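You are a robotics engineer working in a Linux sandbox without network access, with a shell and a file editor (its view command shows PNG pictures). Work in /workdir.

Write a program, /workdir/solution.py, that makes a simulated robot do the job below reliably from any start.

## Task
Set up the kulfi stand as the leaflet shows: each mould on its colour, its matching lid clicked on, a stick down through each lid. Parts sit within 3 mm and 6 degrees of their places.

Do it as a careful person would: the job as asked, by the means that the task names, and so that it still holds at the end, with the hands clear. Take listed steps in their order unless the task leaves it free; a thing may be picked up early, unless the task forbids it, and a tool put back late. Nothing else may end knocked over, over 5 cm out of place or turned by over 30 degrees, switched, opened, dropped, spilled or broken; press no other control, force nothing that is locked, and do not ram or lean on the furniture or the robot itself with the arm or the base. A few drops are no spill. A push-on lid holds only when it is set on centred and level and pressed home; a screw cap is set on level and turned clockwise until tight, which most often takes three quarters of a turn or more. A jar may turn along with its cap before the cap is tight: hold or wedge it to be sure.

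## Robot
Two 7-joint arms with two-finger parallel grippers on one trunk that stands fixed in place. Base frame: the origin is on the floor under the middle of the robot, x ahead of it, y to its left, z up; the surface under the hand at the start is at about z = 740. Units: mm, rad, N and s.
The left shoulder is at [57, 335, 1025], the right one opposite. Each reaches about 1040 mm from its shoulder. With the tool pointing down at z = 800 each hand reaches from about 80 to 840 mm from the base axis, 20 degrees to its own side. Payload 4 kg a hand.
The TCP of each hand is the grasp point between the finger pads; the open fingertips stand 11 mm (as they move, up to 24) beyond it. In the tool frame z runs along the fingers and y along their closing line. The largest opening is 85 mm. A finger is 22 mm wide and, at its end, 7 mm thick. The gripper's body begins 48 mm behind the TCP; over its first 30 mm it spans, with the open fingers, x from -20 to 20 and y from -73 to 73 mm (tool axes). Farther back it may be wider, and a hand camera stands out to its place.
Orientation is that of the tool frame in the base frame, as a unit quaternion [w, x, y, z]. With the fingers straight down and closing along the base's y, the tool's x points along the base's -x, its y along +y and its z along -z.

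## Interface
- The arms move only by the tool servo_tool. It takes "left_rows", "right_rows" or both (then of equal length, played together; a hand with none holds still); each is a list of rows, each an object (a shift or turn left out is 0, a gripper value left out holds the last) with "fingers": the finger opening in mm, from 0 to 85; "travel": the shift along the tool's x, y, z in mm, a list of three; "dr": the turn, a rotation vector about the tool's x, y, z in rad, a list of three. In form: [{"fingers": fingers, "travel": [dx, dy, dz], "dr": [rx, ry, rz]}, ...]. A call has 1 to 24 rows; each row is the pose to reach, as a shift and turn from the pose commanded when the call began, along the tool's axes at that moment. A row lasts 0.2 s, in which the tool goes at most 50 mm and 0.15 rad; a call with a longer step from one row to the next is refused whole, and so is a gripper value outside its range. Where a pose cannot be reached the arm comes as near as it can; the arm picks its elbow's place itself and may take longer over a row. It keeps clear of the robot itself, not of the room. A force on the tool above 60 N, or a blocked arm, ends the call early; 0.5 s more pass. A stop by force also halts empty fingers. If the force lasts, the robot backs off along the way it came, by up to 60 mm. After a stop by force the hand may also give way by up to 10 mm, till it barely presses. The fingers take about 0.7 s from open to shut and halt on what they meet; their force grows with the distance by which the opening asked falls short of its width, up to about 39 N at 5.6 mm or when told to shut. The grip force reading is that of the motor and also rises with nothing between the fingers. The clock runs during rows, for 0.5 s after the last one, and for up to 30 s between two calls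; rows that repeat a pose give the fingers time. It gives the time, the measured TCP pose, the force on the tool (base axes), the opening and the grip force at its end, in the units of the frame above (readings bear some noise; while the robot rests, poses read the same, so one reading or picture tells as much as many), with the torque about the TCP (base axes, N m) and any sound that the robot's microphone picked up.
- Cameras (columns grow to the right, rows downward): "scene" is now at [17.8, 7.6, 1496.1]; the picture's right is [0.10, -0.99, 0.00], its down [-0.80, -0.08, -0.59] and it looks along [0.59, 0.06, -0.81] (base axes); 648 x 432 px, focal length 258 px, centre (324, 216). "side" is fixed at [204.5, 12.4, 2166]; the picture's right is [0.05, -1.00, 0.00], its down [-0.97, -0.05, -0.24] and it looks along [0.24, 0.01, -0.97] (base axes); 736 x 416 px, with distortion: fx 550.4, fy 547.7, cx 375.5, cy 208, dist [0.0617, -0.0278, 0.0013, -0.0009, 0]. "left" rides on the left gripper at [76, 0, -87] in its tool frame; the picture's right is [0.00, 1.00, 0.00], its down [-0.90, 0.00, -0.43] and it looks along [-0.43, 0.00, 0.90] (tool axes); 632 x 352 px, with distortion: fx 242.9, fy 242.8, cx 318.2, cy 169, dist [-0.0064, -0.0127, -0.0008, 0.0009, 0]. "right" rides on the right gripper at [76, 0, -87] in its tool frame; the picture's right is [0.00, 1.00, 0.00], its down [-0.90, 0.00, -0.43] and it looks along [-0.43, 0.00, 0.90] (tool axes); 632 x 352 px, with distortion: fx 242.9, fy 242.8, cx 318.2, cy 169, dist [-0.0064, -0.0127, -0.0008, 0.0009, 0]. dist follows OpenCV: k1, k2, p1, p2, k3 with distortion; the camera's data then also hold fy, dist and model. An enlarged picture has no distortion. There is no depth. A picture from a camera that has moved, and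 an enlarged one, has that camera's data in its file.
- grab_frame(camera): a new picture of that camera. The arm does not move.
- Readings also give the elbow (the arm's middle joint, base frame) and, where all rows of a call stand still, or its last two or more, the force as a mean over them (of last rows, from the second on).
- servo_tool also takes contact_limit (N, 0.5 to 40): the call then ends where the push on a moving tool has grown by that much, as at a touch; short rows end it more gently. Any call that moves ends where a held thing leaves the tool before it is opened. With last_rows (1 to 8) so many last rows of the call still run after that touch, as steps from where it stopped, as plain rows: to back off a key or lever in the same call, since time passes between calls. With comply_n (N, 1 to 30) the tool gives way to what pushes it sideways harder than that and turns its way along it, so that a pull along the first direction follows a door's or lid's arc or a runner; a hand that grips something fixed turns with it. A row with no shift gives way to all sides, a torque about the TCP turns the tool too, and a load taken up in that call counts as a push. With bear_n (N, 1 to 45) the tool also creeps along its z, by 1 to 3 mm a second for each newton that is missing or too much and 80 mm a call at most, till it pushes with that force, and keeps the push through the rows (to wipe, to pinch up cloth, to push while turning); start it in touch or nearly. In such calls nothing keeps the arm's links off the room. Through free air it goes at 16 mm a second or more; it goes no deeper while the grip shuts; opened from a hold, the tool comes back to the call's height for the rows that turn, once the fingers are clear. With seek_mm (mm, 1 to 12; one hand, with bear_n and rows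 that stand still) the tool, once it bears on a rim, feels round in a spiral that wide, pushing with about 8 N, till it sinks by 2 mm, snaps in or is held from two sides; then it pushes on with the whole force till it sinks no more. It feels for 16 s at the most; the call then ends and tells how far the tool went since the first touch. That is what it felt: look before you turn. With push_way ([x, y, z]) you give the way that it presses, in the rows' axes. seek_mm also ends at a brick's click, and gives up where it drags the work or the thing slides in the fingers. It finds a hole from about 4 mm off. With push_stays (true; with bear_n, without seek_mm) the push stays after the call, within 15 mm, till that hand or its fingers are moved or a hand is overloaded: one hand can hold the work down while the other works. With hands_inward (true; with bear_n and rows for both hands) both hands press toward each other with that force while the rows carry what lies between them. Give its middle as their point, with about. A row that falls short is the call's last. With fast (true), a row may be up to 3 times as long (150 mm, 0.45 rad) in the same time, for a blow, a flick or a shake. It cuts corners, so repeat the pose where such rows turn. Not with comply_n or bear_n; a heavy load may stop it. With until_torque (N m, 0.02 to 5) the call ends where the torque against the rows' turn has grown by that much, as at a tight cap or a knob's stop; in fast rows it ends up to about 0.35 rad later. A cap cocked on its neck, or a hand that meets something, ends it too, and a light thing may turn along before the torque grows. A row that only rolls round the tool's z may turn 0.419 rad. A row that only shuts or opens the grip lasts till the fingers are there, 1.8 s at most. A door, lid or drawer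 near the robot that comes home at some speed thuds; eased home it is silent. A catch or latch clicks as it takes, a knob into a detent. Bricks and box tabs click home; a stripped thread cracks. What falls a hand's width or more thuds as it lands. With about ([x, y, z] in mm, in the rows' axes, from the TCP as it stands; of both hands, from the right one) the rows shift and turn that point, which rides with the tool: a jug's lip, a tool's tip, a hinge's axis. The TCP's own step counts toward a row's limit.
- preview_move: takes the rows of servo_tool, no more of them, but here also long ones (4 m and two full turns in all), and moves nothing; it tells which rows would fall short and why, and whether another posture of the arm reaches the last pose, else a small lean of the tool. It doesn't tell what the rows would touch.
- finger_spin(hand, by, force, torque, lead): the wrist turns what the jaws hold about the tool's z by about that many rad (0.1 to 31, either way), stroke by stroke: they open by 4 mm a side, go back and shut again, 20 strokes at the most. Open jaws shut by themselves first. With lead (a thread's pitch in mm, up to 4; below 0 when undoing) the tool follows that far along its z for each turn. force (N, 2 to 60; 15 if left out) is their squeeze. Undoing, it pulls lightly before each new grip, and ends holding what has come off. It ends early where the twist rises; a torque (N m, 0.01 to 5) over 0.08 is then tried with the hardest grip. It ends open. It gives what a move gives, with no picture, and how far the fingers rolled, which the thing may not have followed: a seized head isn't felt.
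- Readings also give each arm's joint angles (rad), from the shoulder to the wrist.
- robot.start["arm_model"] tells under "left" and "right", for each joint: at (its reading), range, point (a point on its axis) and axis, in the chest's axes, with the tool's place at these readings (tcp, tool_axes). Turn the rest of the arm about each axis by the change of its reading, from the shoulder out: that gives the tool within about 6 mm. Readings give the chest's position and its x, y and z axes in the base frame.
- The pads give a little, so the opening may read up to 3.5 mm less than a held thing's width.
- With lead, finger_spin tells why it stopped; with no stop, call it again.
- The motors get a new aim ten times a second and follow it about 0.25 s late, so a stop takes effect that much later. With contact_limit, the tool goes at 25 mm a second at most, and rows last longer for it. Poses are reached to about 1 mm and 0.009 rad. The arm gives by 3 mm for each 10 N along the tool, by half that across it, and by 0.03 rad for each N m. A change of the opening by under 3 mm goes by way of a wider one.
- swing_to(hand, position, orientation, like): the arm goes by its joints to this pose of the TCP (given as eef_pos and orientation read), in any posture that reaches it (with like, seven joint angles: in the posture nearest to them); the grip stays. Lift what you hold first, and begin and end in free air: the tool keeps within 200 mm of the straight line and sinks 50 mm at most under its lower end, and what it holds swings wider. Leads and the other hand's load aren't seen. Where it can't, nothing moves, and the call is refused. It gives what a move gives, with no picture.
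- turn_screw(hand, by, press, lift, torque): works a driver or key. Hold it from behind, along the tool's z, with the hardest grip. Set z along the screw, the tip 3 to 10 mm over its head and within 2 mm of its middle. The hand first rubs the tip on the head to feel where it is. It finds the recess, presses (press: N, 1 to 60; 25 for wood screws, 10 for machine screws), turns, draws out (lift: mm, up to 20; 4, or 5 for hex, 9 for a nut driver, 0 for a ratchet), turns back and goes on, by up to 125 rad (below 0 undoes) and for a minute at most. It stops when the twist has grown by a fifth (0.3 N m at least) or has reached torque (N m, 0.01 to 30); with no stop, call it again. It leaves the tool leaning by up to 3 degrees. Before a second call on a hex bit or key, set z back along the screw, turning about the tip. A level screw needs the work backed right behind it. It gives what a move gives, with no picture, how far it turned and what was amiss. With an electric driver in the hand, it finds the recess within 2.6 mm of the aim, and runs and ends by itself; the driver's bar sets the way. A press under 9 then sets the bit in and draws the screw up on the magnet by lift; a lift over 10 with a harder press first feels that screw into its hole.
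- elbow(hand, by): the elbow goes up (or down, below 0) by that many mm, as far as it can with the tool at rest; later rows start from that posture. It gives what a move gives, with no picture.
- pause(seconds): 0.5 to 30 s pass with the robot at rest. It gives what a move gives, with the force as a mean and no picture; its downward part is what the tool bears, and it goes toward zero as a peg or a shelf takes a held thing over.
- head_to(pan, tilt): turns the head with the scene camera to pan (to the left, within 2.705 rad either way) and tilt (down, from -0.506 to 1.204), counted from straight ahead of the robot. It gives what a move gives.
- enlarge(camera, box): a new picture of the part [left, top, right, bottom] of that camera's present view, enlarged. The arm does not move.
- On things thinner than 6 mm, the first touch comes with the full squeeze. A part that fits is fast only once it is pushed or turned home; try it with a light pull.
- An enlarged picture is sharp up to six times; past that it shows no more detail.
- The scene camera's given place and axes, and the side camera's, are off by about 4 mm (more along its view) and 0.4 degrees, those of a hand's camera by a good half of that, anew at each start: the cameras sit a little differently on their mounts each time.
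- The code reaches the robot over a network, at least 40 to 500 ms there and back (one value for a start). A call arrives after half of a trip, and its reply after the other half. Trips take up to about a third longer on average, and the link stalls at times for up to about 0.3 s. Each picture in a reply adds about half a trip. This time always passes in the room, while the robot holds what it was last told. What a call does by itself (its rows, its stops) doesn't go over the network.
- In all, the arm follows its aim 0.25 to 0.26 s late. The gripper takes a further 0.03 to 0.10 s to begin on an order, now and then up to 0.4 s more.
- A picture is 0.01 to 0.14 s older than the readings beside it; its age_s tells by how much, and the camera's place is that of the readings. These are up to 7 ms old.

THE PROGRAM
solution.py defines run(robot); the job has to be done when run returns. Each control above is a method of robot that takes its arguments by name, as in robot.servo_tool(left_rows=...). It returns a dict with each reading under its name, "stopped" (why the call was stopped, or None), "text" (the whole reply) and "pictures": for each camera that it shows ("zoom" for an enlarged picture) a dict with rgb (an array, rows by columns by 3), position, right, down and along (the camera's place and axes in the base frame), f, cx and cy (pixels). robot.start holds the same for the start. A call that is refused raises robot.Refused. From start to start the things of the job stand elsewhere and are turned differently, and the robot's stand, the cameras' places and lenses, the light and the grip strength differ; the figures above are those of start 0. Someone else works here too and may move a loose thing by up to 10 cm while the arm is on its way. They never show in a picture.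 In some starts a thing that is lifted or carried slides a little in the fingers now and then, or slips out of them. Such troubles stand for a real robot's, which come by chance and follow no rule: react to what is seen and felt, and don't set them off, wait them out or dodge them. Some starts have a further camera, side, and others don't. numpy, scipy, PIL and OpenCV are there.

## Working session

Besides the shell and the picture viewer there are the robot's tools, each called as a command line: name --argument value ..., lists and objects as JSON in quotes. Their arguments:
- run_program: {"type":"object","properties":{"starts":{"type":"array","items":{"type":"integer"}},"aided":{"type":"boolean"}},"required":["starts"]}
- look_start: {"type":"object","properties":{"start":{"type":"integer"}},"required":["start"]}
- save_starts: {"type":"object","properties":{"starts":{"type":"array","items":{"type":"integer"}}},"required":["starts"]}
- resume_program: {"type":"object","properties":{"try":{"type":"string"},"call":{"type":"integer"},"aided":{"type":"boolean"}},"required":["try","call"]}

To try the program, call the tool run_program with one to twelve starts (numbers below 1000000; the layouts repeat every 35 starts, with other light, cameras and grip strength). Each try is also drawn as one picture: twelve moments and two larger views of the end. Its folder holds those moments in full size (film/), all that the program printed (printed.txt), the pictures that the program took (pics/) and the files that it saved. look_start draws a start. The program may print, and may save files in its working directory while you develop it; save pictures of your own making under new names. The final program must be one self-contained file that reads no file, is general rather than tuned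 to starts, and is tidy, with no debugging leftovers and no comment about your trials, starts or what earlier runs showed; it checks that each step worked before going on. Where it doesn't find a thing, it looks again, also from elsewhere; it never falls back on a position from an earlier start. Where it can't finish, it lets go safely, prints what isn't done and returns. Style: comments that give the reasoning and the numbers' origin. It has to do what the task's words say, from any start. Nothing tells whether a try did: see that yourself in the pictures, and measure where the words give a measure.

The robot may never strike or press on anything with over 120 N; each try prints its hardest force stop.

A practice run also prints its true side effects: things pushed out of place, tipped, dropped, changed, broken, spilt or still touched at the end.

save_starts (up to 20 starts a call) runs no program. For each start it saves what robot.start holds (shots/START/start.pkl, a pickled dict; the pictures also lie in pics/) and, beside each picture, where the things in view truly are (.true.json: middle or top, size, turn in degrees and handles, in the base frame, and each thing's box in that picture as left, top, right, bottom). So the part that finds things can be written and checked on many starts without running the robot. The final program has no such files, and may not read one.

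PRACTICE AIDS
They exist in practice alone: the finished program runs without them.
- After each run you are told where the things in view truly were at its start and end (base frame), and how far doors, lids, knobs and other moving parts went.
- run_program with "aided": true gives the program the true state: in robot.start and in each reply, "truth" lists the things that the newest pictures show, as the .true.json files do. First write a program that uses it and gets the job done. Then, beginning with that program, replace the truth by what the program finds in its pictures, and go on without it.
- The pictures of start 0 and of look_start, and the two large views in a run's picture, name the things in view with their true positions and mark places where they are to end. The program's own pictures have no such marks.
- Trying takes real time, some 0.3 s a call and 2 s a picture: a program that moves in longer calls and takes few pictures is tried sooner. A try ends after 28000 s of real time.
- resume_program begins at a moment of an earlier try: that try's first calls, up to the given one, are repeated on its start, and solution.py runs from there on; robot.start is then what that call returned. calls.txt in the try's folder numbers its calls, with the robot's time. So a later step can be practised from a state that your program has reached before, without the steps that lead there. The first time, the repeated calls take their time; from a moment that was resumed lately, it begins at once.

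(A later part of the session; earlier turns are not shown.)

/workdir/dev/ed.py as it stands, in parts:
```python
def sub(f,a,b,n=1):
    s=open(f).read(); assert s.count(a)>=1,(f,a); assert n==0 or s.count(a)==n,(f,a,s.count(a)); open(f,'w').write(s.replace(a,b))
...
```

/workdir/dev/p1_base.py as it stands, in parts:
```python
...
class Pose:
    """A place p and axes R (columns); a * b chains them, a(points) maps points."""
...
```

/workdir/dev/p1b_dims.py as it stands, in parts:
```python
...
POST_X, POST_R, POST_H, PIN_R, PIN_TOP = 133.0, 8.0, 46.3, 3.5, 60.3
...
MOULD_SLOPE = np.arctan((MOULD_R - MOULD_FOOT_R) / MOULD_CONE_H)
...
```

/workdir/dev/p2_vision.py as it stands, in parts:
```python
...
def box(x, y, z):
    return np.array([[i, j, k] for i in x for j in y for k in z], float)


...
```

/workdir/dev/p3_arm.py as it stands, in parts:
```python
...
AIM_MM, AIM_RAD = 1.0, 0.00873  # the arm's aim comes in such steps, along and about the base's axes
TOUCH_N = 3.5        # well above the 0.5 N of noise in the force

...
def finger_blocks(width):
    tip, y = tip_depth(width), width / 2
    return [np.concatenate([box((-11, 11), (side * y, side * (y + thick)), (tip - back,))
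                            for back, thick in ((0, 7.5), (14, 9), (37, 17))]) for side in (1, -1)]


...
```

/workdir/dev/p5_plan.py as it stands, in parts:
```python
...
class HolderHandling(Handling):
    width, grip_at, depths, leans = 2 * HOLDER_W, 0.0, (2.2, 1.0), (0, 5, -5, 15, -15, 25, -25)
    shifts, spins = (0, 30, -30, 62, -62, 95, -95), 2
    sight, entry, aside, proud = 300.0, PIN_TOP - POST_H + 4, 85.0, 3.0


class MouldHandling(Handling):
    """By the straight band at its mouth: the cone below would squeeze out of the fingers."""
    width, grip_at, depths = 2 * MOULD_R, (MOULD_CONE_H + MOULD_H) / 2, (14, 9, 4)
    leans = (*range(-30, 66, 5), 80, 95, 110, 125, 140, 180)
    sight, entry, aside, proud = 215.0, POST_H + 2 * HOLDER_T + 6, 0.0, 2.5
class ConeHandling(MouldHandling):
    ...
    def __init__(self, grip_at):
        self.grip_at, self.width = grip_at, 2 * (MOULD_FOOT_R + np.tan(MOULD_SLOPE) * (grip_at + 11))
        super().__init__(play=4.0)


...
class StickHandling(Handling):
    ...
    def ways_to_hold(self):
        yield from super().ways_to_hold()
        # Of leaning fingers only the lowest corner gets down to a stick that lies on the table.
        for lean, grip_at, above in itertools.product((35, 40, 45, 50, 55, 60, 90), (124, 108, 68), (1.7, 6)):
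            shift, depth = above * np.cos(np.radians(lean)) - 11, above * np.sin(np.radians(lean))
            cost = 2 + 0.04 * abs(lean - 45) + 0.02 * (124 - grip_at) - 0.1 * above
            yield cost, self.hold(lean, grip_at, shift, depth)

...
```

```bash
cd /workdir/dev; cat lg.sh show.py t11.py ed.py; ls ../runs | tail -20
```

```text
#!/bin/sh
# lg.sh run pattern before after width
grep -v "     fit\| press \[" /workdir/runs/$1/log.txt | cut -c1-${5:-170} | grep -B${3:-3} -A${4:-6} -m${6:-1} "$2"
from lib import *
import sys
SH={t.name:t.shape for t in Scene().things}
def getview(run,n):
    d=f'{_d}/../runs/{run}'
    F={f['n']:f for f in pickle.load(open(d+'/fits.pkl','rb'))}; f=F[n]
    cam=Camera(); cam.error=f['fits'][-1][-1] if f['fits'] else f['error']; cam.table=f['table'] if f['table'] is not None else [g['table'] for g in F.values() if g['name']==f['name']][-1]
    v=loadpic(sorted((p for p in glob.glob(d+'/pics/*.png') if '/000_' not in p),key=lambda p:int(os.path.basename(p).split('_')[0]))[sorted(F).index(n)],cam); v.hidden=cv2.imdecode(f['hidden'],0); v.tool=f['tool'] and Pose(*f['tool']); v.fits=f['fits']; v.truth=f.get('truth'); v.name=f['name']
    for k,sh in ((2,SH['board with sockets']),(3,SH['board with rings'])):
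        if f.get('scene') and f['scene'][k]:
            for b in sh.blocks: v.paint(v.wooden,Pose(*f['scene'][k])(b),1,2.0)
    return v
import lib; _d=lib._d
if __name__=='__main__':
    ims=[]; mat=None
    for a in sys.argv[1:]:
        if a.startswith('m='): mat=a[2:]; continue
        run,ns=a.split(':')
        for n in ns.split(','):
            v=getview(run,int(n)); best={}
            for f in v.fits:
                if f[0] not in best or f[5]>best[f[0]][5]: best[f[0]]=f
            im=draw(v,[(SH[k],Pose(f[3],f[4])) for k,f in best.items()])
            c,_=cv2.findContours(v.hidden,cv2.RETR_LIST,cv2.CHAIN_APPROX_NONE); cv2.drawContours(im,c,-1,(255,0,0),1)
            cv2.putText(im,f'{run}:{n}',(5,15),0,.5,(255,255,255)); ims.append(im)
            if mat: ims.append(v.shade(mat))
    sheet(ims,2)
from show import *
from t10 import FakeRig
def scene_at(run,n):
    d=f'../runs/{run}'
    F=[f for f in pickle.load(open(d+'/fits.pkl','rb')) if f['n']<=n][-1]; S=Scene()
    for t,p in zip(S.things,F['scene']): t.pose=p and Pose(*p)
    for p in S.parts: p.done=bool(p.pose and S.is_home(p,4))
    return S
arms=[Arm(FakeRig,n) for n in('left','right')]
if __name__=='__main__':
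    S=scene_at('015_start19',140); m=S.moulds[3]
    print([(t.name,t.pose and t.middle) for t in S.things]); print(m.pose.p,m.pose.axis)
    G=list(grips_on(S,arms,m,m.pose,HANDLINGS[Mould][3])); print(len(G))
    for g in G[:40]: print(g.arm.name,round(g.cost,1),g.hold.axis,g.hold.p,g.pick.axis)
    print(plan_grip(S,arms,m))
    import time; t=time.time(); g=plan_grip(S,arms,m); print(time.time()-t,g.handling.grip_at,g.wayside.p,g.wayside.axis,g.cost)
def sub(f,a,b,n=1):
    s=open(f).read(); assert s.count(a)>=1,(f,a); assert n==0 or s.count(a)==n,(f,a,s.count(a)); open(f,'w').write(s.replace(a,b))
def between(f,a,b,new):
    s=open(f).read(); i=s.index(a); j=s.index(b,i) if b else len(s); open(f,'w').write(s[:i]+new+s[j:])
B,D,V,A,S,P,J='p1_base.py p1b_dims.py p2_vision.py p3_arm.py p4_scene.py p5_plan.py p6_job.py'.split()
013_start4
014_start2
015_start1
015_start19
015_start2
015_start3
016_start1
016_start13
016_start19
016_start2
016_start3
016_start4
017_start0
017_start16
017_start4
017_start5
017_start6
017_start7
017_start8
017_start9
```

```bash
cd /workdir; grep -v "     fit\| press \[" runs/017_start4/log.txt | cut -c1-190 | head -80
```

```text
[7 t8] SURVEY 4 missing [] [('stand', 572, 54, 751, 0), ('leaflet', 773, 73, 740, 0), ('board wit', 612, 336, 750, 0), ('board wit', 611, -248, 750, 0), ('holder', 599, 378, 754, 1), ('orang
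[22 t46] CALIB right [575.3  50.7 750.7] -90.06 [-0.2 -2.   1.2 -0.1  0.2 -0.2]
[36 t70] CALIB left [575.5  50.7 750.7] -89.71 [ 1.1 -0.1  2.5 -0.1 -0.2 -0.1]
[36 t70] SURVEY 4 missing [] [('stand', 575, 51, 751, 0), ('leaflet', 780, 68, 740, 0), ('board wit', 615, 334, 750, 0), ('board wit', 617, -254, 750, 0), ('holder', 604, 376, 754, 0), ('ora
[40 t78]   seen holder [605.8 376.6 753.5] tilt 0  ERR [ 0.8  0.6 -0.5] tilt 0
[43 t81]   last look [-0.2 -0.6 -0. ]
[43 t81]   settle err [-0.4  0.5  1.5] [-0.2  0.1 -0.1]
[44 t83]   sink to 772.6 at 772.6 touched False F [-0.3 -0.6  0.1]
[45 t84]   grip 0 -> 56.2 F [ 0.4  0.  -0.4]
[47 t87] FETCHED holder left lean -0 cost 1.2 [-1.1  0.  19.1] 
[50 t92] CHAOS drop holder [533.6 178.8 928.5]
[51 t94]   grip 0 -> 0.0 F [ 0.1  0.3 -0.5]
[51 t94] PRINT The left arm was stopped: chaos: the held thing left the tool.
[57 t100] SURVEY 54 missing ['holder'] [('stand', 575, 51, 751, 0), ('leaflet', 780, 68, 740, 0), ('board wit', 615, 334, 750, 0), ('board wit', 617, -255, 750, 0), ('orange mo', 668, 59, 78
[64 t117] FOUND holder [552.4 240.9 768.3] tilt 32  ERR [ 0.4  0.9 -0.7] tilt 32
[69 t133]   seen holder [552.1 240.6 768.8] tilt 32  ERR [ 0.1  0.6 -0.2] tilt 32
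[74 t139]   last look [-0.6  0.1 -0. ]
[77 t142]   settle err [0.7 0.3 0. ] [-0.1  0.4  0. ]
[78 t144]   sink to 807.1 at 807.3 touched False F [-1.1  0.1 -0.1]
[79 t146]   grip 0 -> 0.1 F [-0.5  0.3  0.1]
[80 t148]   grip 72.0 -> 72.4 F [0.  1.  0.1]
[81 t150] PRINT The fingers closed badly on the holder.
[91 t167] SURVEY 88 missing ['holder'] [('stand', 575, 51, 751, 0), ('leaflet', 780, 68, 740, 0), ('board wit', 614, 334, 750, 0), ('board wit', 617, -255, 750, 0), ('orange mo', 668, 59, 78
[98 t184] FOUND holder [554.  240.3 767.4] tilt 24  ERR [ 2.   0.3 -1.6] tilt 32
[101 t192]   seen holder [556.1 237.2 769.9] tilt 24  ERR [ 4.1 -2.8  0.9] tilt 32
[106 t202]   seen holder [552.1 240.7 768.3] tilt 30  ERR [ 0.1  0.7 -0.7] tilt 32
[109 t206]   last look [-0.7 -0.2 -0. ]
[111 t208]   settle err [0.3 0.2 0.2] [-0.  -0.2  0.2]
[112 t210]   sink to 807.5 at 806.9 touched False F [ 0.2 -0.1  0.6]
[113 t212]   grip 0 -> 0.3 F [-0.5 -1.   0.5]
[114 t214]   grip 72.0 -> 72.8 F [0.1 1.  0. ]
[115 t215] PRINT The fingers closed badly on the holder.
[123 t224] SURVEY 120 missing ['holder'] [('stand', 575, 51, 751, 0), ('leaflet', 780, 68, 740, 0), ('board wit', 614, 334, 750, 0), ('board wit', 617, -255, 750, 0), ('orange mo', 668, 59, 
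[129 t241] FOUND holder [554.1 240.5 767.5] tilt 24  ERR [ 2.1  0.5 -1.5] tilt 32
[133 t250]   seen holder [556.6 237.6 770.8] tilt 25  ERR [ 4.6 -2.4  1.8] tilt 32
[139 t261]   seen holder [552.  240.5 768.1] tilt 30  ERR [-0.   0.5 -0.9] tilt 32
[143 t265]   last look [-0.4  0.  -0. ]
[146 t269]   settle err [0.  0.4 1.1] [ 0.  -0.1  0.1]
[147 t270]   sink to 807.5 at 806.2 touched False F [-0.3 -0.5  0.1]
[148 t272]   grip 0 -> 0.1 F [0.8 0.3 0.3]
[149 t275]   grip 72.0 -> 72.2 F [-0.5  0.6  0.2]
[150 t276] PRINT The fingers closed badly on the holder.
[158 t287] SURVEY 155 missing ['holder'] [('stand', 575, 51, 751, 0), ('leaflet', 780, 68, 740, 0), ('board wit', 614, 334, 750, 0), ('board wit', 617, -255, 750, 0), ('orange mo', 668, 59, 
[165 t303] FOUND holder [553.8 240.4 767.6] tilt 24  ERR [ 1.8  0.4 -1.4] tilt 32
[168 t311]   seen holder [557.1 237.5 771.2] tilt 25  ERR [ 5.1 -2.5  2.2] tilt 32
[174 t322]   seen holder [552.2 240.6 768.3] tilt 30  ERR [ 0.2  0.6 -0.7] tilt 32
[177 t326]   last look [-0.7 -0.  -0. ]
[179 t328]   settle err [-0.1 -0.2 -2.2] [ 0.3 -0.   0.2]
[180 t330]   sink to 807.7 at 807.0 touched False F [-0.7  0.1 -0.5]
[181 t332]   grip 0 -> 0.1 F [ 0.3 -0.5 -0.1]
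[182 t334]   grip 72.0 -> 72.0 F [0.8 0.6 0.1]
[184 t336] PRINT The fingers closed badly on the holder.
[193 t348] SURVEY 190 missing ['holder'] [('stand', 575, 51, 751, 0), ('leaflet', 780, 68, 740, 0), ('board wit', 614, 334, 750, 0), ('board wit', 617, -255, 750, 0), ('orange mo', 668, 59, 
[200 t365] FOUND holder [554.1 240.5 767.6] tilt 24  ERR [ 2.1  0.5 -1.4] tilt 32
[203 t374]   seen holder [557.  238.  771.5] tilt 25  ERR [ 5.  -2.   2.5] tilt 32
[209 t385]   seen holder [552.2 240.6 768.4] tilt 30  ERR [ 0.2  0.6 -0.6] tilt 32
[213 t391]   last look [-0.6  0.1 -0. ]
[213 t391]   settle err [-0.3  0.3  0.2] [ 0.1 -0.  -0.2]
[214 t393]   sink to 807.8 at 807.4 touched False F [ 0.1 -0.4  0.3]
[215 t395]   grip 0 -> 0.2 F [ 0.1 -0.9  0.4]
[216 t397]   grip 72.0 -> 72.5 F [0.1 0.3 0.6]
[217 t398] PRINT The fingers closed badly on the holder.
[225 t409] SURVEY 222 missing ['holder'] [('stand', 575, 51, 751, 0), ('leaflet', 780, 68, 740, 0), ('board wit', 614, 334, 750, 0), ('board wit', 617, -255, 750, 0), ('orange mo', 668, 59, 
[231 t425] FOUND holder [554.1 240.4 767.7] tilt 24  ERR [ 2.1  0.4 -1.3] tilt 32
[235 t434]   seen holder [556.9 237.7 771. ] tilt 25  ERR [ 4.9 -2.3  2. ] tilt 32
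[240 t445]   seen holder [552.2 240.7 768.4] tilt 30  ERR [ 0.2  0.7 -0.6] tilt 32
[243 t448]   last look [-0.7 -0.  -0. ]
[243 t448]   settle err [-0.4 -0.3  1. ] [-0.1 -0.2  0.2]
[244 t450]   sink to 807.9 at 809.4 touched False F [-0.6  0.5  0. ]
[245 t452]   grip 0 -> 0.0 F [-0.2  0.9 -0.5]
[246 t454]   grip 72.0 -> 71.5 F [ 0.1  0.4 -0.3]
[248 t456] PRINT The fingers closed badly on the holder.
[256 t466] SURVEY 253 missing ['holder'] [('stand', 575, 51, 751, 0), ('leaflet', 780, 68, 740, 0), ('board wit', 614, 334, 750, 0), ('board wit', 617, -255, 750, 0), ('orange mo', 668, 59, 
[261 t480] FOUND holder [554.1 240.5 767.7] tilt 24  ERR [ 2.1  0.5 -1.3] tilt 32
[264 t488]   seen holder [556.5 237.9 771. ] tilt 25  ERR [ 4.5 -2.1  2. ] tilt 32
[270 t499]   seen holder [551.9 240.7 768.4] tilt 30  ERR [-0.1  0.7 -0.6] tilt 32
[274 t504]   last look [-0.4 -0.1 -0. ]
[275 t505]   settle err [0.1 0.2 1. ] [ 0.2  0.  -0.2]
[276 t507]   sink to 807.9 at 807.9 touched False F [ 0.  -0.4  0.1]
[277 t509]   grip 0 -> 0.0 F [ 0.6 -0.1  0.7]
```

```bash
cd /workdir; grep -v "     fit\| press \[" runs/017_start7/log.txt | cut -c1-190 | sed -n 1,120p
```

```text
[7 t8] SURVEY 4 missing [] [('stand', 584, -31, 751, 0), ('leaflet', 790, -40, 740, 0), ('board wit', 637, 232, 750, 0), ('board wit', 592, -317, 750, 0), ('holder', 628, 275, 754, 0), ('ora
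[25 t51] CALIB right [581.  -29.3 750.7] -12.43 [ 1.7  0.7  0.1 -0.1  0.1 -0. ]
[44 t84] CALIB left [581.4 -29.4 750.7] -12.10 [ 1.3  0.2 -1.4 -0.2 -0.1  0.1]
[44 t84] SURVEY 4 missing [] [('stand', 581, -29, 751, 0), ('leaflet', 786, -41, 740, 0), ('board wit', 636, 231, 750, 0), ('board wit', 588, -314, 750, 0), ('holder', 626, 274, 754, 1), ('o
[47 t91]   seen holder [626.7 275.5 753.4] tilt 0  ERR [ 0.7 -0.5 -0.6] tilt 0
[51 t96]   last look [ 0.6  0.  -0. ]
[52 t98]   settle err [ 0.3  0.1 -0.4] [-0.1  0.   0. ]
[53 t99]   sink to 772.5 at 773.5 touched False F [-0.5  0.3 -0.1]
[54 t101]   grip 0 -> 55.7 F [-0.8  0.1 -0.3]
[55 t102] FETCHED holder left lean -0 cost 0.4 [-0.5  0.  20.1] 
[58 t108]   !! servo_tool None thud [574.4  49.6 929. ] [ 328.6 -560.7 1060.4]
[58 t108] CHAOS drop holder [574.4  49.6 929. ]
[59 t110]   grip 0 -> 0.0 F [-0.1 -0.5 -0.3]
[59 t110] PRINT The left arm was stopped: chaos: the held thing left the tool.
[66 t117] SURVEY 63 missing [] [('stand', 581, -29, 751, 0), ('leaflet', 786, -41, 740, 0), ('board wit', 634, 229, 750, 0), ('board wit', 588, -314, 750, 0), ('holder', 586, 105, 743, 5), (
[72 t136] FOUND holder [582.5 104.4 749.6] tilt 11  ERR [ 0.5  0.4 -0.4] tilt 12
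[75 t145]   seen holder [582.5 104.5 749. ] tilt 12  ERR [ 0.5  0.5 -1. ] tilt 12
[80 t151]   last look [ 0.5  0.1 -0. ]
[81 t153]   settle err [-0.4  0.2 -1.1] [-0.   0.1  0.1]
[82 t155]   sink to 777.4 at 777.4 touched False F [-0.5 -0.1 -0.5]
[83 t157]   grip 0 -> 0.0 F [ 0.6  0.3 -1.2]
[84 t159]   grip 72.0 -> 72.7 F [-0.2  0.6  0.3]
[85 t161] PRINT The fingers closed badly on the holder.
[95 t172] SURVEY 92 missing [] [('stand', 581, -29, 751, 0), ('leaflet', 786, -41, 740, 0), ('board wit', 636, 233, 750, 0), ('board wit', 588, -314, 750, 0), ('holder', 590, 104, 743, 6), (
[101 t190] FOUND holder [586.3 103.9 748.9] tilt 10  ERR [ 0.3 -0.1 -0.1] tilt 11
[105 t200]   seen holder [586.4 104.  748.3] tilt 11  ERR [ 0.4 -0.  -0.7] tilt 11
[110 t207]   last look [ 0.3  0.3 -0. ]
[113 t211]   settle err [ 0.5 -0.5 -0.2] [ 0.1 -0.2  0.2]
[114 t212]   sink to 776.9 at 776.3 touched False F [-0.1  0.8 -0.9]
[115 t215]   grip 0 -> 0.1 F [0.  0.1 3. ]
[116 t217]   grip 72.0 -> 72.4 F [ 0.1 -0.4  0.6]
[117 t218] PRINT The fingers closed badly on the holder.
[125 t227] SURVEY 122 missing [] [('stand', 581, -29, 751, 0), ('leaflet', 786, -41, 740, 0), ('board wit', 634, 232, 750, 0), ('board wit', 588, -314, 750, 0), ('holder', 591, 89, 744, 0), 
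[132 t246] FOUND holder [591.   88.7 743.9] tilt 0  ERR [ 1.  -0.3 -0.1] tilt 0
[135 t256]   seen holder [590.9  88.8 743.5] tilt 0  ERR [ 0.9 -0.2 -0.5] tilt 0
[138 t260]   last look [ 1.  -0.1  0. ]
[141 t264]   settle err [0.5 0.6 0.1] [ 0.1 -0.   0.1]
[142 t265]   sink to 776.7 at 777.0 touched False F [ 0.   0.2 -0.2]
[143 t267]   grip 0 -> 0.1 F [ 0.9 -0.7 -0.3]
[144 t269]   grip 72.0 -> 71.9 F [0.1 1.  0.2]
[146 t272] PRINT The fingers closed badly on the holder.
[156 t283] SURVEY 153 missing [] [('stand', 581, -29, 751, 0), ('leaflet', 786, -41, 740, 0), ('board wit', 636, 232, 750, 0), ('board wit', 588, -314, 750, 0), ('holder', 591, 89, 744, 0), 
[164 t303] FOUND holder [590.9  88.8 744.2] tilt 0  ERR [ 0.9 -0.2  0.2] tilt 0
[169 t320]   seen holder [590.4  89.1 742.5] tilt 0  ERR [ 0.4  0.1 -1.5] tilt 0
[177 t331]   last look [0.1 0.2 0. ]
[180 t335]   settle err [ 0.4 -0.6  0.2] [-0.2 -0.1 -0.2]
[181 t336]   sink to 776.0 at 774.2 touched False F [ 0.1  0.2 -0.1]
[182 t338]   grip 0 -> 0.0 F [0.7 0.2 1.1]
[183 t341]   grip 72.0 -> 71.6 F [-0.3  0.8 -0.2]
[184 t342] PRINT The fingers closed badly on the holder.
[193 t352] SURVEY 190 missing [] [('stand', 581, -29, 751, 0), ('leaflet', 786, -41, 740, 0), ('board wit', 636, 232, 750, 0), ('board wit', 588, -314, 750, 0), ('holder', 591, 89, 744, 0), 
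[198 t370] FOUND holder [590.9  88.8 744.3] tilt 0  ERR [ 0.9 -0.2  0.3] tilt 0
[204 t388]   seen holder [590.5  89.  743. ] tilt 0  ERR [ 0.5 -0.  -1. ] tilt 0
[212 t399]   last look [ 0.   0.1 -0. ]
[213 t401]   settle err [ 0.5 -0.5  2.1] [-0.2 -0.   0.2]
[214 t403]   sink to 776.4 at 775.8 touched False F [ 0.2 -0.3 -0.6]
[215 t405]   grip 0 -> 0.1 F [-0.2  0.2 -0.9]
[216 t407]   grip 72.0 -> 71.9 F [ 0.3 -0.6  0. ]
[218 t409] PRINT The fingers closed badly on the holder.
[229 t422] SURVEY 226 missing [] [('stand', 581, -29, 751, 0), ('leaflet', 786, -41, 740, 0), ('board wit', 635, 232, 750, 0), ('board wit', 588, -314, 750, 0), ('holder', 591, 89, 744, 0), 
[236 t442] FOUND holder [591.   88.8 744.2] tilt 0  ERR [ 1.  -0.2  0.2] tilt 0
[242 t460]   seen holder [590.4  89.1 742.9] tilt 0  ERR [ 0.4  0.1 -1.1] tilt 0
[250 t471]   last look [-0.1  0.1 -0. ]
[251 t473]   settle err [ 0.1  0.1 -0.9] [-0.1  0.1 -0.2]
[252 t474]   sink to 776.4 at 776.8 touched False F [1.1 0.5 0.9]
[253 t476]   grip 0 -> 0.1 F [ 0.1 -0.5 -0.5]
[254 t478]   grip 72.0 -> 72.1 F [ 0.1 -0.1  0.4]
[255 t480] PRINT The fingers closed badly on the holder.
[259 t489]    short [ 3.1 -4.3  5.4] [ 0.1 -0.2  0.2] rows 20 post 501 1.35 0.00 4.78 [-1.278, 0.175, -0.667, 1.646, 0.106, 1.358, 1.539]
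[264 t490] SURVEY 261 missing [] [('stand', 581, -29, 751, 0), ('leaflet', 786, -41, 740, 0), ('board wit', 636, 232, 750, 0), ('board wit', 588, -314, 750, 0), ('holder', 591, 89, 744, 0), 
[270 t509] FOUND holder [590.9  88.7 744.3] tilt 0  ERR [ 0.9 -0.3  0.3] tilt 0
[276 t527]   seen holder [590.4  89.  742.7] tilt 0  ERR [ 0.4  0.  -1.3] tilt 0
[284 t538]   last look [-0.   0.4  0. ]
[284 t538]   settle err [-0.2 -0.   0.6] [0.2 0.  0.2]
[285 t540]   sink to 776.2 at 776.5 touched False F [0.2 0.2 0.2]
[286 t542]   grip 0 -> 0.2 F [-0.6 -0.3  1.2]
[287 t544]   grip 72.0 -> 72.0 F [ 0.7 -0.7 -0.2]
[289 t547] PRINT The fingers closed badly on the holder.
[297 t556] SURVEY 294 missing [] [('stand', 581, -29, 751, 0), ('leaflet', 786, -41, 740, 0), ('board wit', 633, 232, 750, 0), ('board wit', 588, -314, 750, 0), ('holder', 591, 89, 744, 0), 
[304 t575] FOUND holder [590.8  88.9 744.5] tilt 0  ERR [ 0.8 -0.1  0.5] tilt 0
[310 t593]   seen holder [590.4  89.1 742.8] tilt 0  ERR [ 0.4  0.1 -1.2] tilt 0
[318 t604]   last look [0.2 0.2 0. ]
[319 t606]   settle err [ 0.1 -0.3  0.5] [ 0.   0.1 -0.1]
[320 t607]   sink to 776.2 at 776.4 touched False F [ 0.7 -0.5  0.2]
[321 t609]   grip 0 -> 0.0 F [ 0.6  0.2 -1.1]
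[322 t612]   grip 72.0 -> 72.3 F [ 1.1 -0.7  1.2]
[323 t613] PRINT The fingers closed badly on the holder.
[332 t623] SURVEY 329 missing [] [('stand', 581, -29, 751, 0), ('leaflet', 786, -41, 740, 0), ('board wit', 636, 232, 750, 0), ('board wit', 588, -314, 750, 0), ('holder', 591, 89, 744, 0), 
[333 t631] PRINT Not done: holder, orange mould, green mould, pink mould, blue mould, orange lid, green lid, pink lid, blue lid, stick for the orange mould, stick for the green mould, stick 
```

```bash
cd /workdir; grep -v "     fit\| press \[\|settle err" runs/017_start6/log.txt | cut -c1-200 | awk -F'[][ ]' '$2>=425 && $2<=625'
```

```text
[427 t602] SURVEY 424 missing [] [('stand', 483, 92, 751, 0), ('leaflet', 820, 49, 740, 0), ('board wit', 665, 319, 750, 0), ('board wit', 662, -228, 750, 0), ('stick for', 473, 189, 743, 85)]
[434 t618] FOUND stick for the green mould [468.8 186.9 750.1] tilt 94  ERR [-1.2 -1.1  2.1] tilt 94
[441 t636]   seen stick for the green mould [470.3 188.1 750.1] tilt 94  ERR [0.3 0.1 2.1] tilt 94
[444 t641]   last look [ 1.7 -0.1 -0. ]
[446 t644]   sink to 766.5 at 766.6 touched False F [-0.9 -0.2  1.7]
[447 t646]   grip 0 -> 5.8 F [ 0.1  0.  -0.8]
[449 t649] FETCHED stick for the green mould right lean 90 cost 5.1 [-5.4  0.  20.6] wayside [356.2 328.5 743. ] tilt 90
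[449 t649] PRINT The stick for the green mould cannot be set down as it is held.
[458 t658] SURVEY 455 missing [] [('stand', 483, 92, 751, 0), ('leaflet', 820, 49, 740, 0), ('board wit', 665, 319, 750, 0), ('board wit', 662, -228, 750, 0)]
[463 t672]   sink to 809.0 at 810.1 touched False F [-1.5  0.1  1.9]
[464 t674]   grip 16.0 -> 15.9 F [0.7 0.4 0.2]
[476 t696] FOUND stick for the green mould [389.4 269.5 743. ] tilt 90  ERR [ 0.4 -0.5  0. ] tilt 90
[483 t715]   seen stick for the green mould [389.6 270.5 742.9] tilt 90  ERR [ 0.6  0.5 -0.1] tilt 90
[489 t724]   last look [ 0.8 -0.8 -0. ]
[491 t727]   sink to 765.2 at 766.4 touched True F [0.  0.3 0.5]
[492 t729]   grip 0 -> 6.0 F [-0.5  0.5  0. ]
[493 t730] FETCHED stick for the green mould right lean 60 cost 8.9 [-17.2   0.   17.4] wayside [356.2 328.5 743. ] tilt 90
[495 t734]   sink to 760.7 at 766.2 touched True F [-0.2  0.7  0.8]
[496 t736]   grip 12.0 -> 12.2 F [ 0.2 -0.3 -0.1]
[506 t756] FOUND stick for the green mould [387.9 270.  743. ] tilt 90  ERR [ 0.9 -0.   0. ] tilt 90
[512 t770]   seen stick for the green mould [388.3 270.6 742.8] tilt 90  ERR [ 1.3  0.6 -0.2] tilt 90
[519 t786]   last look [-1.1 -0.9 -0. ]
[521 t789]   sink to 763.3 at 764.1 touched True F [ 0.3 -0.3  0.6]
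[522 t791]   grip 0 -> 6.1 F [-0.5 -1.   1.2]
[523 t792] FETCHED stick for the green mould right lean 90 cost 5.4 [-20.6   0.   21.1] wayside [356.2 328.5 743. ] tilt 90
[528 t804]   sink to 758.1 at 764.4 touched True F [1.2 0.  1.2]
[529 t806]   grip 16.0 -> 15.8 F [-1.   0.3  0.5]
[540 t827] FOUND stick for the green mould [389.3 270.6 743. ] tilt 90  ERR [-0.7  0.6  0. ] tilt 90
[548 t844]   seen stick for the green mould [390.  270.2 742.6] tilt 91  ERR [-0.   0.2 -0.4] tilt 90
[552 t848]   last look [ 0.1 -0.1  0. ]
[554 t850]   sink to 765.7 at 768.1 touched False F [ 0.3  0.1 -1.2]
[555 t852]   grip 0 -> 0.1 F [-0.8  0.5  4.3]
[556 t854]   grip 22.0 -> 22.2 F [-0.7 -0.3 -0.2]
[558 t856] PRINT The fingers closed badly on the stick for the green mould.
[565 t864] SURVEY 562 missing [] [('stand', 483, 92, 751, 0), ('leaflet', 820, 49, 740, 0), ('board wit', 665, 319, 750, 0), ('board wit', 662, -228, 750, 0), ('stick for', 389, 268, 743, 89)]
[572 t880] FOUND stick for the green mould [386.8 269.7 743. ] tilt 90  ERR [-1.2  0.7  0. ] tilt 90
[579 t896]   seen stick for the green mould [386.9 269.7 742.3] tilt 92  ERR [-1.1  0.7 -0.7] tilt 90
[584 t901]   last look [ 0.6 -0.3  0. ]
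[587 t904]   sink to 766.3 at 766.3 touched False F [0.4 0.  2.1]
[588 t906]   grip 0 -> 6.2 F [1.7 1.2 2.6]
[590 t908] FETCHED stick for the green mould right lean 60 cost 3.3 [-3.3  0.  23.9] 
[596 t920]   in hand [-3.2  0.5 26. ] lean 61.5 -0.4  ERR [-0.6  0.8 -0.6] tilt 1
[604 t933]   sink to 870.6 at 881.4 touched True F [-0.7  0.1  0.8]
[605 t935]   grip 16.0 -> 15.9 F [-0.4  0.3  0.1]
[611 t941] JUDGED 1 stick for the green mould True [-0.1  0.  -2.2] tilt 0.4  ERR [ 0.5  0.4 -2.7] tilt 1
[620 t956]   seen stick for the orange mould [564.8 244.6 817.5] tilt 0  ERR [ 0.8 -0.4  0.5] tilt 0
[624 t960]   last look [-0.  -0.2 -0. ]
```

```bash
cd /workdir; grep -v "     fit\| press \[\|settle err" runs/017_start9/log.txt | cut -c1-200 | grep -A14 "CHAOS drop stick" | head -50; head -5 runs/017_start9/log.txt | cut -c1-200; cat dev/t10.py | head -50
```

```text
[420 t647] CHAOS drop stick for the blue mould [ 600.    -0.8 1041.1]
[421 t649]   grip 0 -> 0.1 F [-0.2 -0.1 -0.1]
[421 t649] PRINT The left arm was stopped: chaos: the held thing left the tool.
[428 t656] SURVEY 425 missing ['stick for the blue mould'] [('stand', 576, -50, 751, 0), ('leaflet', 769, -50, 740, 0), ('board wit', 612, 220, 750, 0), ('board wit', 614, -320, 750, 0)]
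[433 t672] FOUND stick for the blue mould [632.7 -46.  740.5] tilt 85  ERR [-0.3 -1.  -2.5] tilt 90
[439 t688]   seen stick for the blue mould [633.  -46.1 741. ] tilt 88  ERR [ 0.  -1.1 -2. ] tilt 90
[439 t688] PRINT There is no way to grip the stick for the blue mould.
[447 t698] SURVEY 444 missing ['stick for the blue mould'] [('stand', 576, -50, 751, 0), ('leaflet', 769, -50, 740, 0), ('board wit', 612, 220, 750, 0), ('board wit', 614, -320, 750, 0)]
[453 t715] FOUND stick for the blue mould [632.5 -45.4 743. ] tilt 90  ERR [-0.5 -0.4  0. ] tilt 90
[457 t723]   seen stick for the blue mould [633.2 -44.4 742.7] tilt 91  ERR [ 0.2  0.6 -0.3] tilt 90
[457 t723] PRINT There is no way to grip the stick for the blue mould.
[466 t734] SURVEY 463 missing ['stick for the blue mould'] [('stand', 576, -50, 751, 0), ('leaflet', 769, -50, 740, 0), ('board wit', 612, 220, 750, 0), ('board wit', 614, -320, 750, 0)]
[473 t752] FOUND stick for the blue mould [632.6 -45.3 743. ] tilt 90  ERR [-0.4 -0.3  0. ] tilt 90
[477 t761]   seen stick for the blue mould [633.  -44.3 742.6] tilt 91  ERR [-0.   0.7 -0.4] tilt 90
[477 t761] PRINT There is no way to grip the stick for the blue mould.
[7 t9] SURVEY 4 missing [] [('stand', 581, -46, 751, 0), ('leaflet', 774, -47, 740, 0), ('board wit', 622, 224, 750, 0), ('board wit', 618, -316, 750, 0), ('holder', 612, 267, 754, 0), ('orange mo', 6
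[21 t47]     fit 9 stand [575.3 -49.7 750.7] d [-6.  -3.6 -0. ] tilt 0.0 sup 0.93 fill 1.00 n 1360
[21 t47] CALIB right [575.3 -49.7 750.7] -89.90 [-0.9 -0.2  3.3  0.   0.2  0. ]
[36 t76]     fit 25 stand [575.8 -49.9 750.7] d [ 0.5 -0.3 -0. ] tilt 0.0 sup 0.95 fill 1.00 n 1358
[36 t76] CALIB left [575.8 -49.9 750.7] -89.85 [ 0.5 -2.3  3.3  0.  -0.3  0.1]
from lib import *
import time
class FakeRig:
    last={'left_orientation':[0,0,1,0],'right_orientation':[0,0,1,0],'left_eef_pos':[0,0,0],'right_eef_pos':[0,0,0]}
def truth_scene(s):
    T={}
    for f in sorted(glob.glob(f'../shots/{s}/pics/*.true.json')):
        d=json.load(open(f)); d=[v for v in d.values() if isinstance(v,list) and v and isinstance(v[0],dict)][0]
        for t in d: T[(t['name'],tuple(t['centre']))]=t
    T=list(T.values()); S=Scene()
    t=thing(T,'stand')[0]; S.stand.pose=level([*t['centre'][:2],750.7],np.radians(t['yaw']))
    for b,t in zip(S.boards,sorted(thing(T,'board'),key=lambda t:-t['centre'][1])): b.pose=level([*t['centre'][:2],750],np.radians(t['yaw']))
    S.leaflet.pose=level([S.boards[0].pose.p[0]+155,S.boards[0].pose.p[1]-270,740])
    t=thing(T,'holder')[0]; S.holder.pose=level(t['centre'],np.radians(t['yaw']))
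    for c,m,l in zip(COLOURS,S.moulds,S.lids):
        t=thing(T,c+' kulfi')[0]; P=np.array(t['centre'])
        if t['tilt']>40:
            r=lying(rng.uniform(0,TAU),MOULD_SLOPE,740+MOULD_FOOT_R); m.pose=r.shifted((P-r(m.shape.middle))*[1,1,0])
        else: m.pose=level([*P[:2],t['foot_top_z'][0]])
        t=thing(T,c+' mould lid')[0]; P=np.array(t['centre']); ax=UP
        if t['tilt']>2:
            B=S.boards[1].pose; q=B.inverse()(P); k=np.argmax(abs(q[:2])-[90,155]); out=B.R[:,k]*np.sign(q[k]); a=np.radians(t['tilt']); ax=out*np.sin(a)+UP*np.cos(a)
        l.pose=along(P-10.5*ax,ax)
        if t['tilt']<2: l.pose.p[2]=t['foot_top_z'][0]
    for k in S.sticks: k.pose=level(S.boards[0].pose([SOCKET_X,k.socket,0]))
    return S
rng=np.random.default_rng(0)
if __name__=='__main__':
  arms=[Arm(FakeRig,n) for n in('left','right')]
  for s in range(20):
    S=truth_scene(s); o=[]; t0=time.time()
    for step in S.steps:
        while any(not p.done for p in step):
            todo=[p for p in step if not p.done]; G=[plan_grip(S,arms,p) for p in todo]; G=[g for g in G if g]
            if not G: o.append('FAIL '+str([(p.name,p.pose.p) for p in todo])); break
            g=min(G,key=lambda g:g.cost-10*(g.part.pose.tilt>.8)); 
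            o.append('%s%s%s %.1f/%d'%(g.arm.name[0].upper(),g.part.name[0],'*' if g.part.pose.tilt>.05 else '',g.cost,np.degrees(np.arcsin(-g.hold.axis[0])))+("W" if g.wayside else ""))
            g.part.done=True; g.part.pose=S.home(g.part)
        o.append('|')
    print(s,'%.0fs'%(time.time()-t0),' '.join(o))
```

```bash
cd /workdir/dev; mkdir -p old017; cp p*.py old017/; cat lib.py | head -40; python3 - <<'E'
from ed import *
sub(P,'''    shifts, spins = (0, 30, -30, 62, -62, 95, -95), 2
    sight, entry, aside, proud = 300.0, PIN_TOP - POST_H + 4, 85.0, 3.0
''','''    shifts, spins = (0, 30, -30, 62, -62, 95, -95), 2
    sight, entry, aside, proud = 300.0, PIN_TOP - POST_H + 4, 85.0, 3.0

    def hold(self, lean, grip_at, shift, depth):
        """Shifts run along the plate, and depths are those of the fingers' lowest corners."""
        lean_rad = np.radians(lean)
        return super().hold(lean, grip_at, 0, (depth - PAD * abs(np.sin(lean_rad))) / np.cos(lean_rad)) * Pose([shift, 0, 0])
''')
sub(P,"above * np.cos(np.radians(lean)) - 11,","above * np.cos(np.radians(lean)) - PAD,")
sub(P,"np.tan(MOULD_SLOPE) * (grip_at + 11))","np.tan(MOULD_SLOPE) * (grip_at + PAD))")
sub(A,"box((-11, 11), (side * y,","box((-PAD, PAD), (side * y,")
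sub(A,"TOUCH_N = 3.5 ","PAD = 11.0           # half the width of a finger\nTOUCH_N = 3.5 ")
E
```

```text
import glob,pickle,os
_d=os.path.dirname(os.path.abspath(__file__))
exec(''.join(open(os.path.join(_d,f)).read() for f in ['p1_base.py','p1b_dims.py','p2_vision.py','p3_arm.py','p4_scene.py','p5_plan.py','p6_job.py']))
np.set_printoptions(precision=2,suppress=True,linewidth=190)
def load(f):
    T,S=pickle.load(open(f,'rb')); cams={c:Camera() for c in('scene','left','right')}
    for c in cams:
        px=np.concatenate([p['rgb'].reshape(-1,3)[::7] for p in S if p['cam']==c and 'dist' not in p and p['tag'] in('survey','stand')][-3:])
        a,b=chroma(px); cams[c].table=np.array([np.median(a),np.median(b)])
    V=[]
    for p in S:
        v=View(p,cams[p['cam']]); v.tag=p['tag']; v.cam=p['cam']; v.tool=p.get('tool'); V.append(v)
    return T,V,cams
def draw(v,items,s=1):
    im=cv2.resize(v.rgb.astype(np.uint8),None,fx=s,fy=s,interpolation=cv2.INTER_CUBIC)
    for shape,pose in items:
        for e in shape.edges(pose.inverse()(v.eye)):
            if len(e.points)==0: continue
            for u in v.project(pose(e.points))[v.sees(pose(e.points))]:
                if abs(u).max()<5000: cv2.circle(im,(int((u[0]*s-.5)*16),int((u[1]*s-.5)*16)),12,(0,255,255) if e.kind else (255,255,0),-1,cv2.LINE_AA,4)
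    return im
def sheet(ims,cols,out='/tmp/a.png',s=1):
    h=max(i.shape[0] for i in ims); w=max(i.shape[1] for i in ims); M=np.zeros((h*(-(-len(ims)//cols)),w*cols,3),np.uint8)
    for k,i in enumerate(ims):
        if i.ndim==2: i=np.dstack([i*255]*3)
        M[k//cols*h:k//cols*h+i.shape[0],k%cols*w:k%cols*w+i.shape[1]]=i
    cv2.imwrite(out,cv2.resize(M,None,fx=s,fy=s,interpolation=cv2.INTER_AREA)[...,::-1])
SETS=sorted(glob.glob(_d+'/../runs/00[67]*/shots.pkl'))
def thing(T,n): return [t for t in T if n in t['name']]
def resid(shape,pose,views,reach=1.0,creases=True):
    P=[];R=[];C=[]
    for v in views:
        m=match_edges(shape,pose,v,reach,creases)
        if not m: continue
        r=((m[2]-v.project(pose(m[0])))*m[1]).sum(1)/v.scale(pose(m[0]))
        P.append(m[0][m[3]]);R.append(r[m[3]]);C.append(m[4][m[3]])
    return np.concatenate(P),np.concatenate(R),np.concatenate(C)
import json
def loadpic(f,cam):
    p=json.load(open(f[:-4]+'.json')); p['rgb']=cv2.imread(f)[...,::-1]; return View(p,cam)
```

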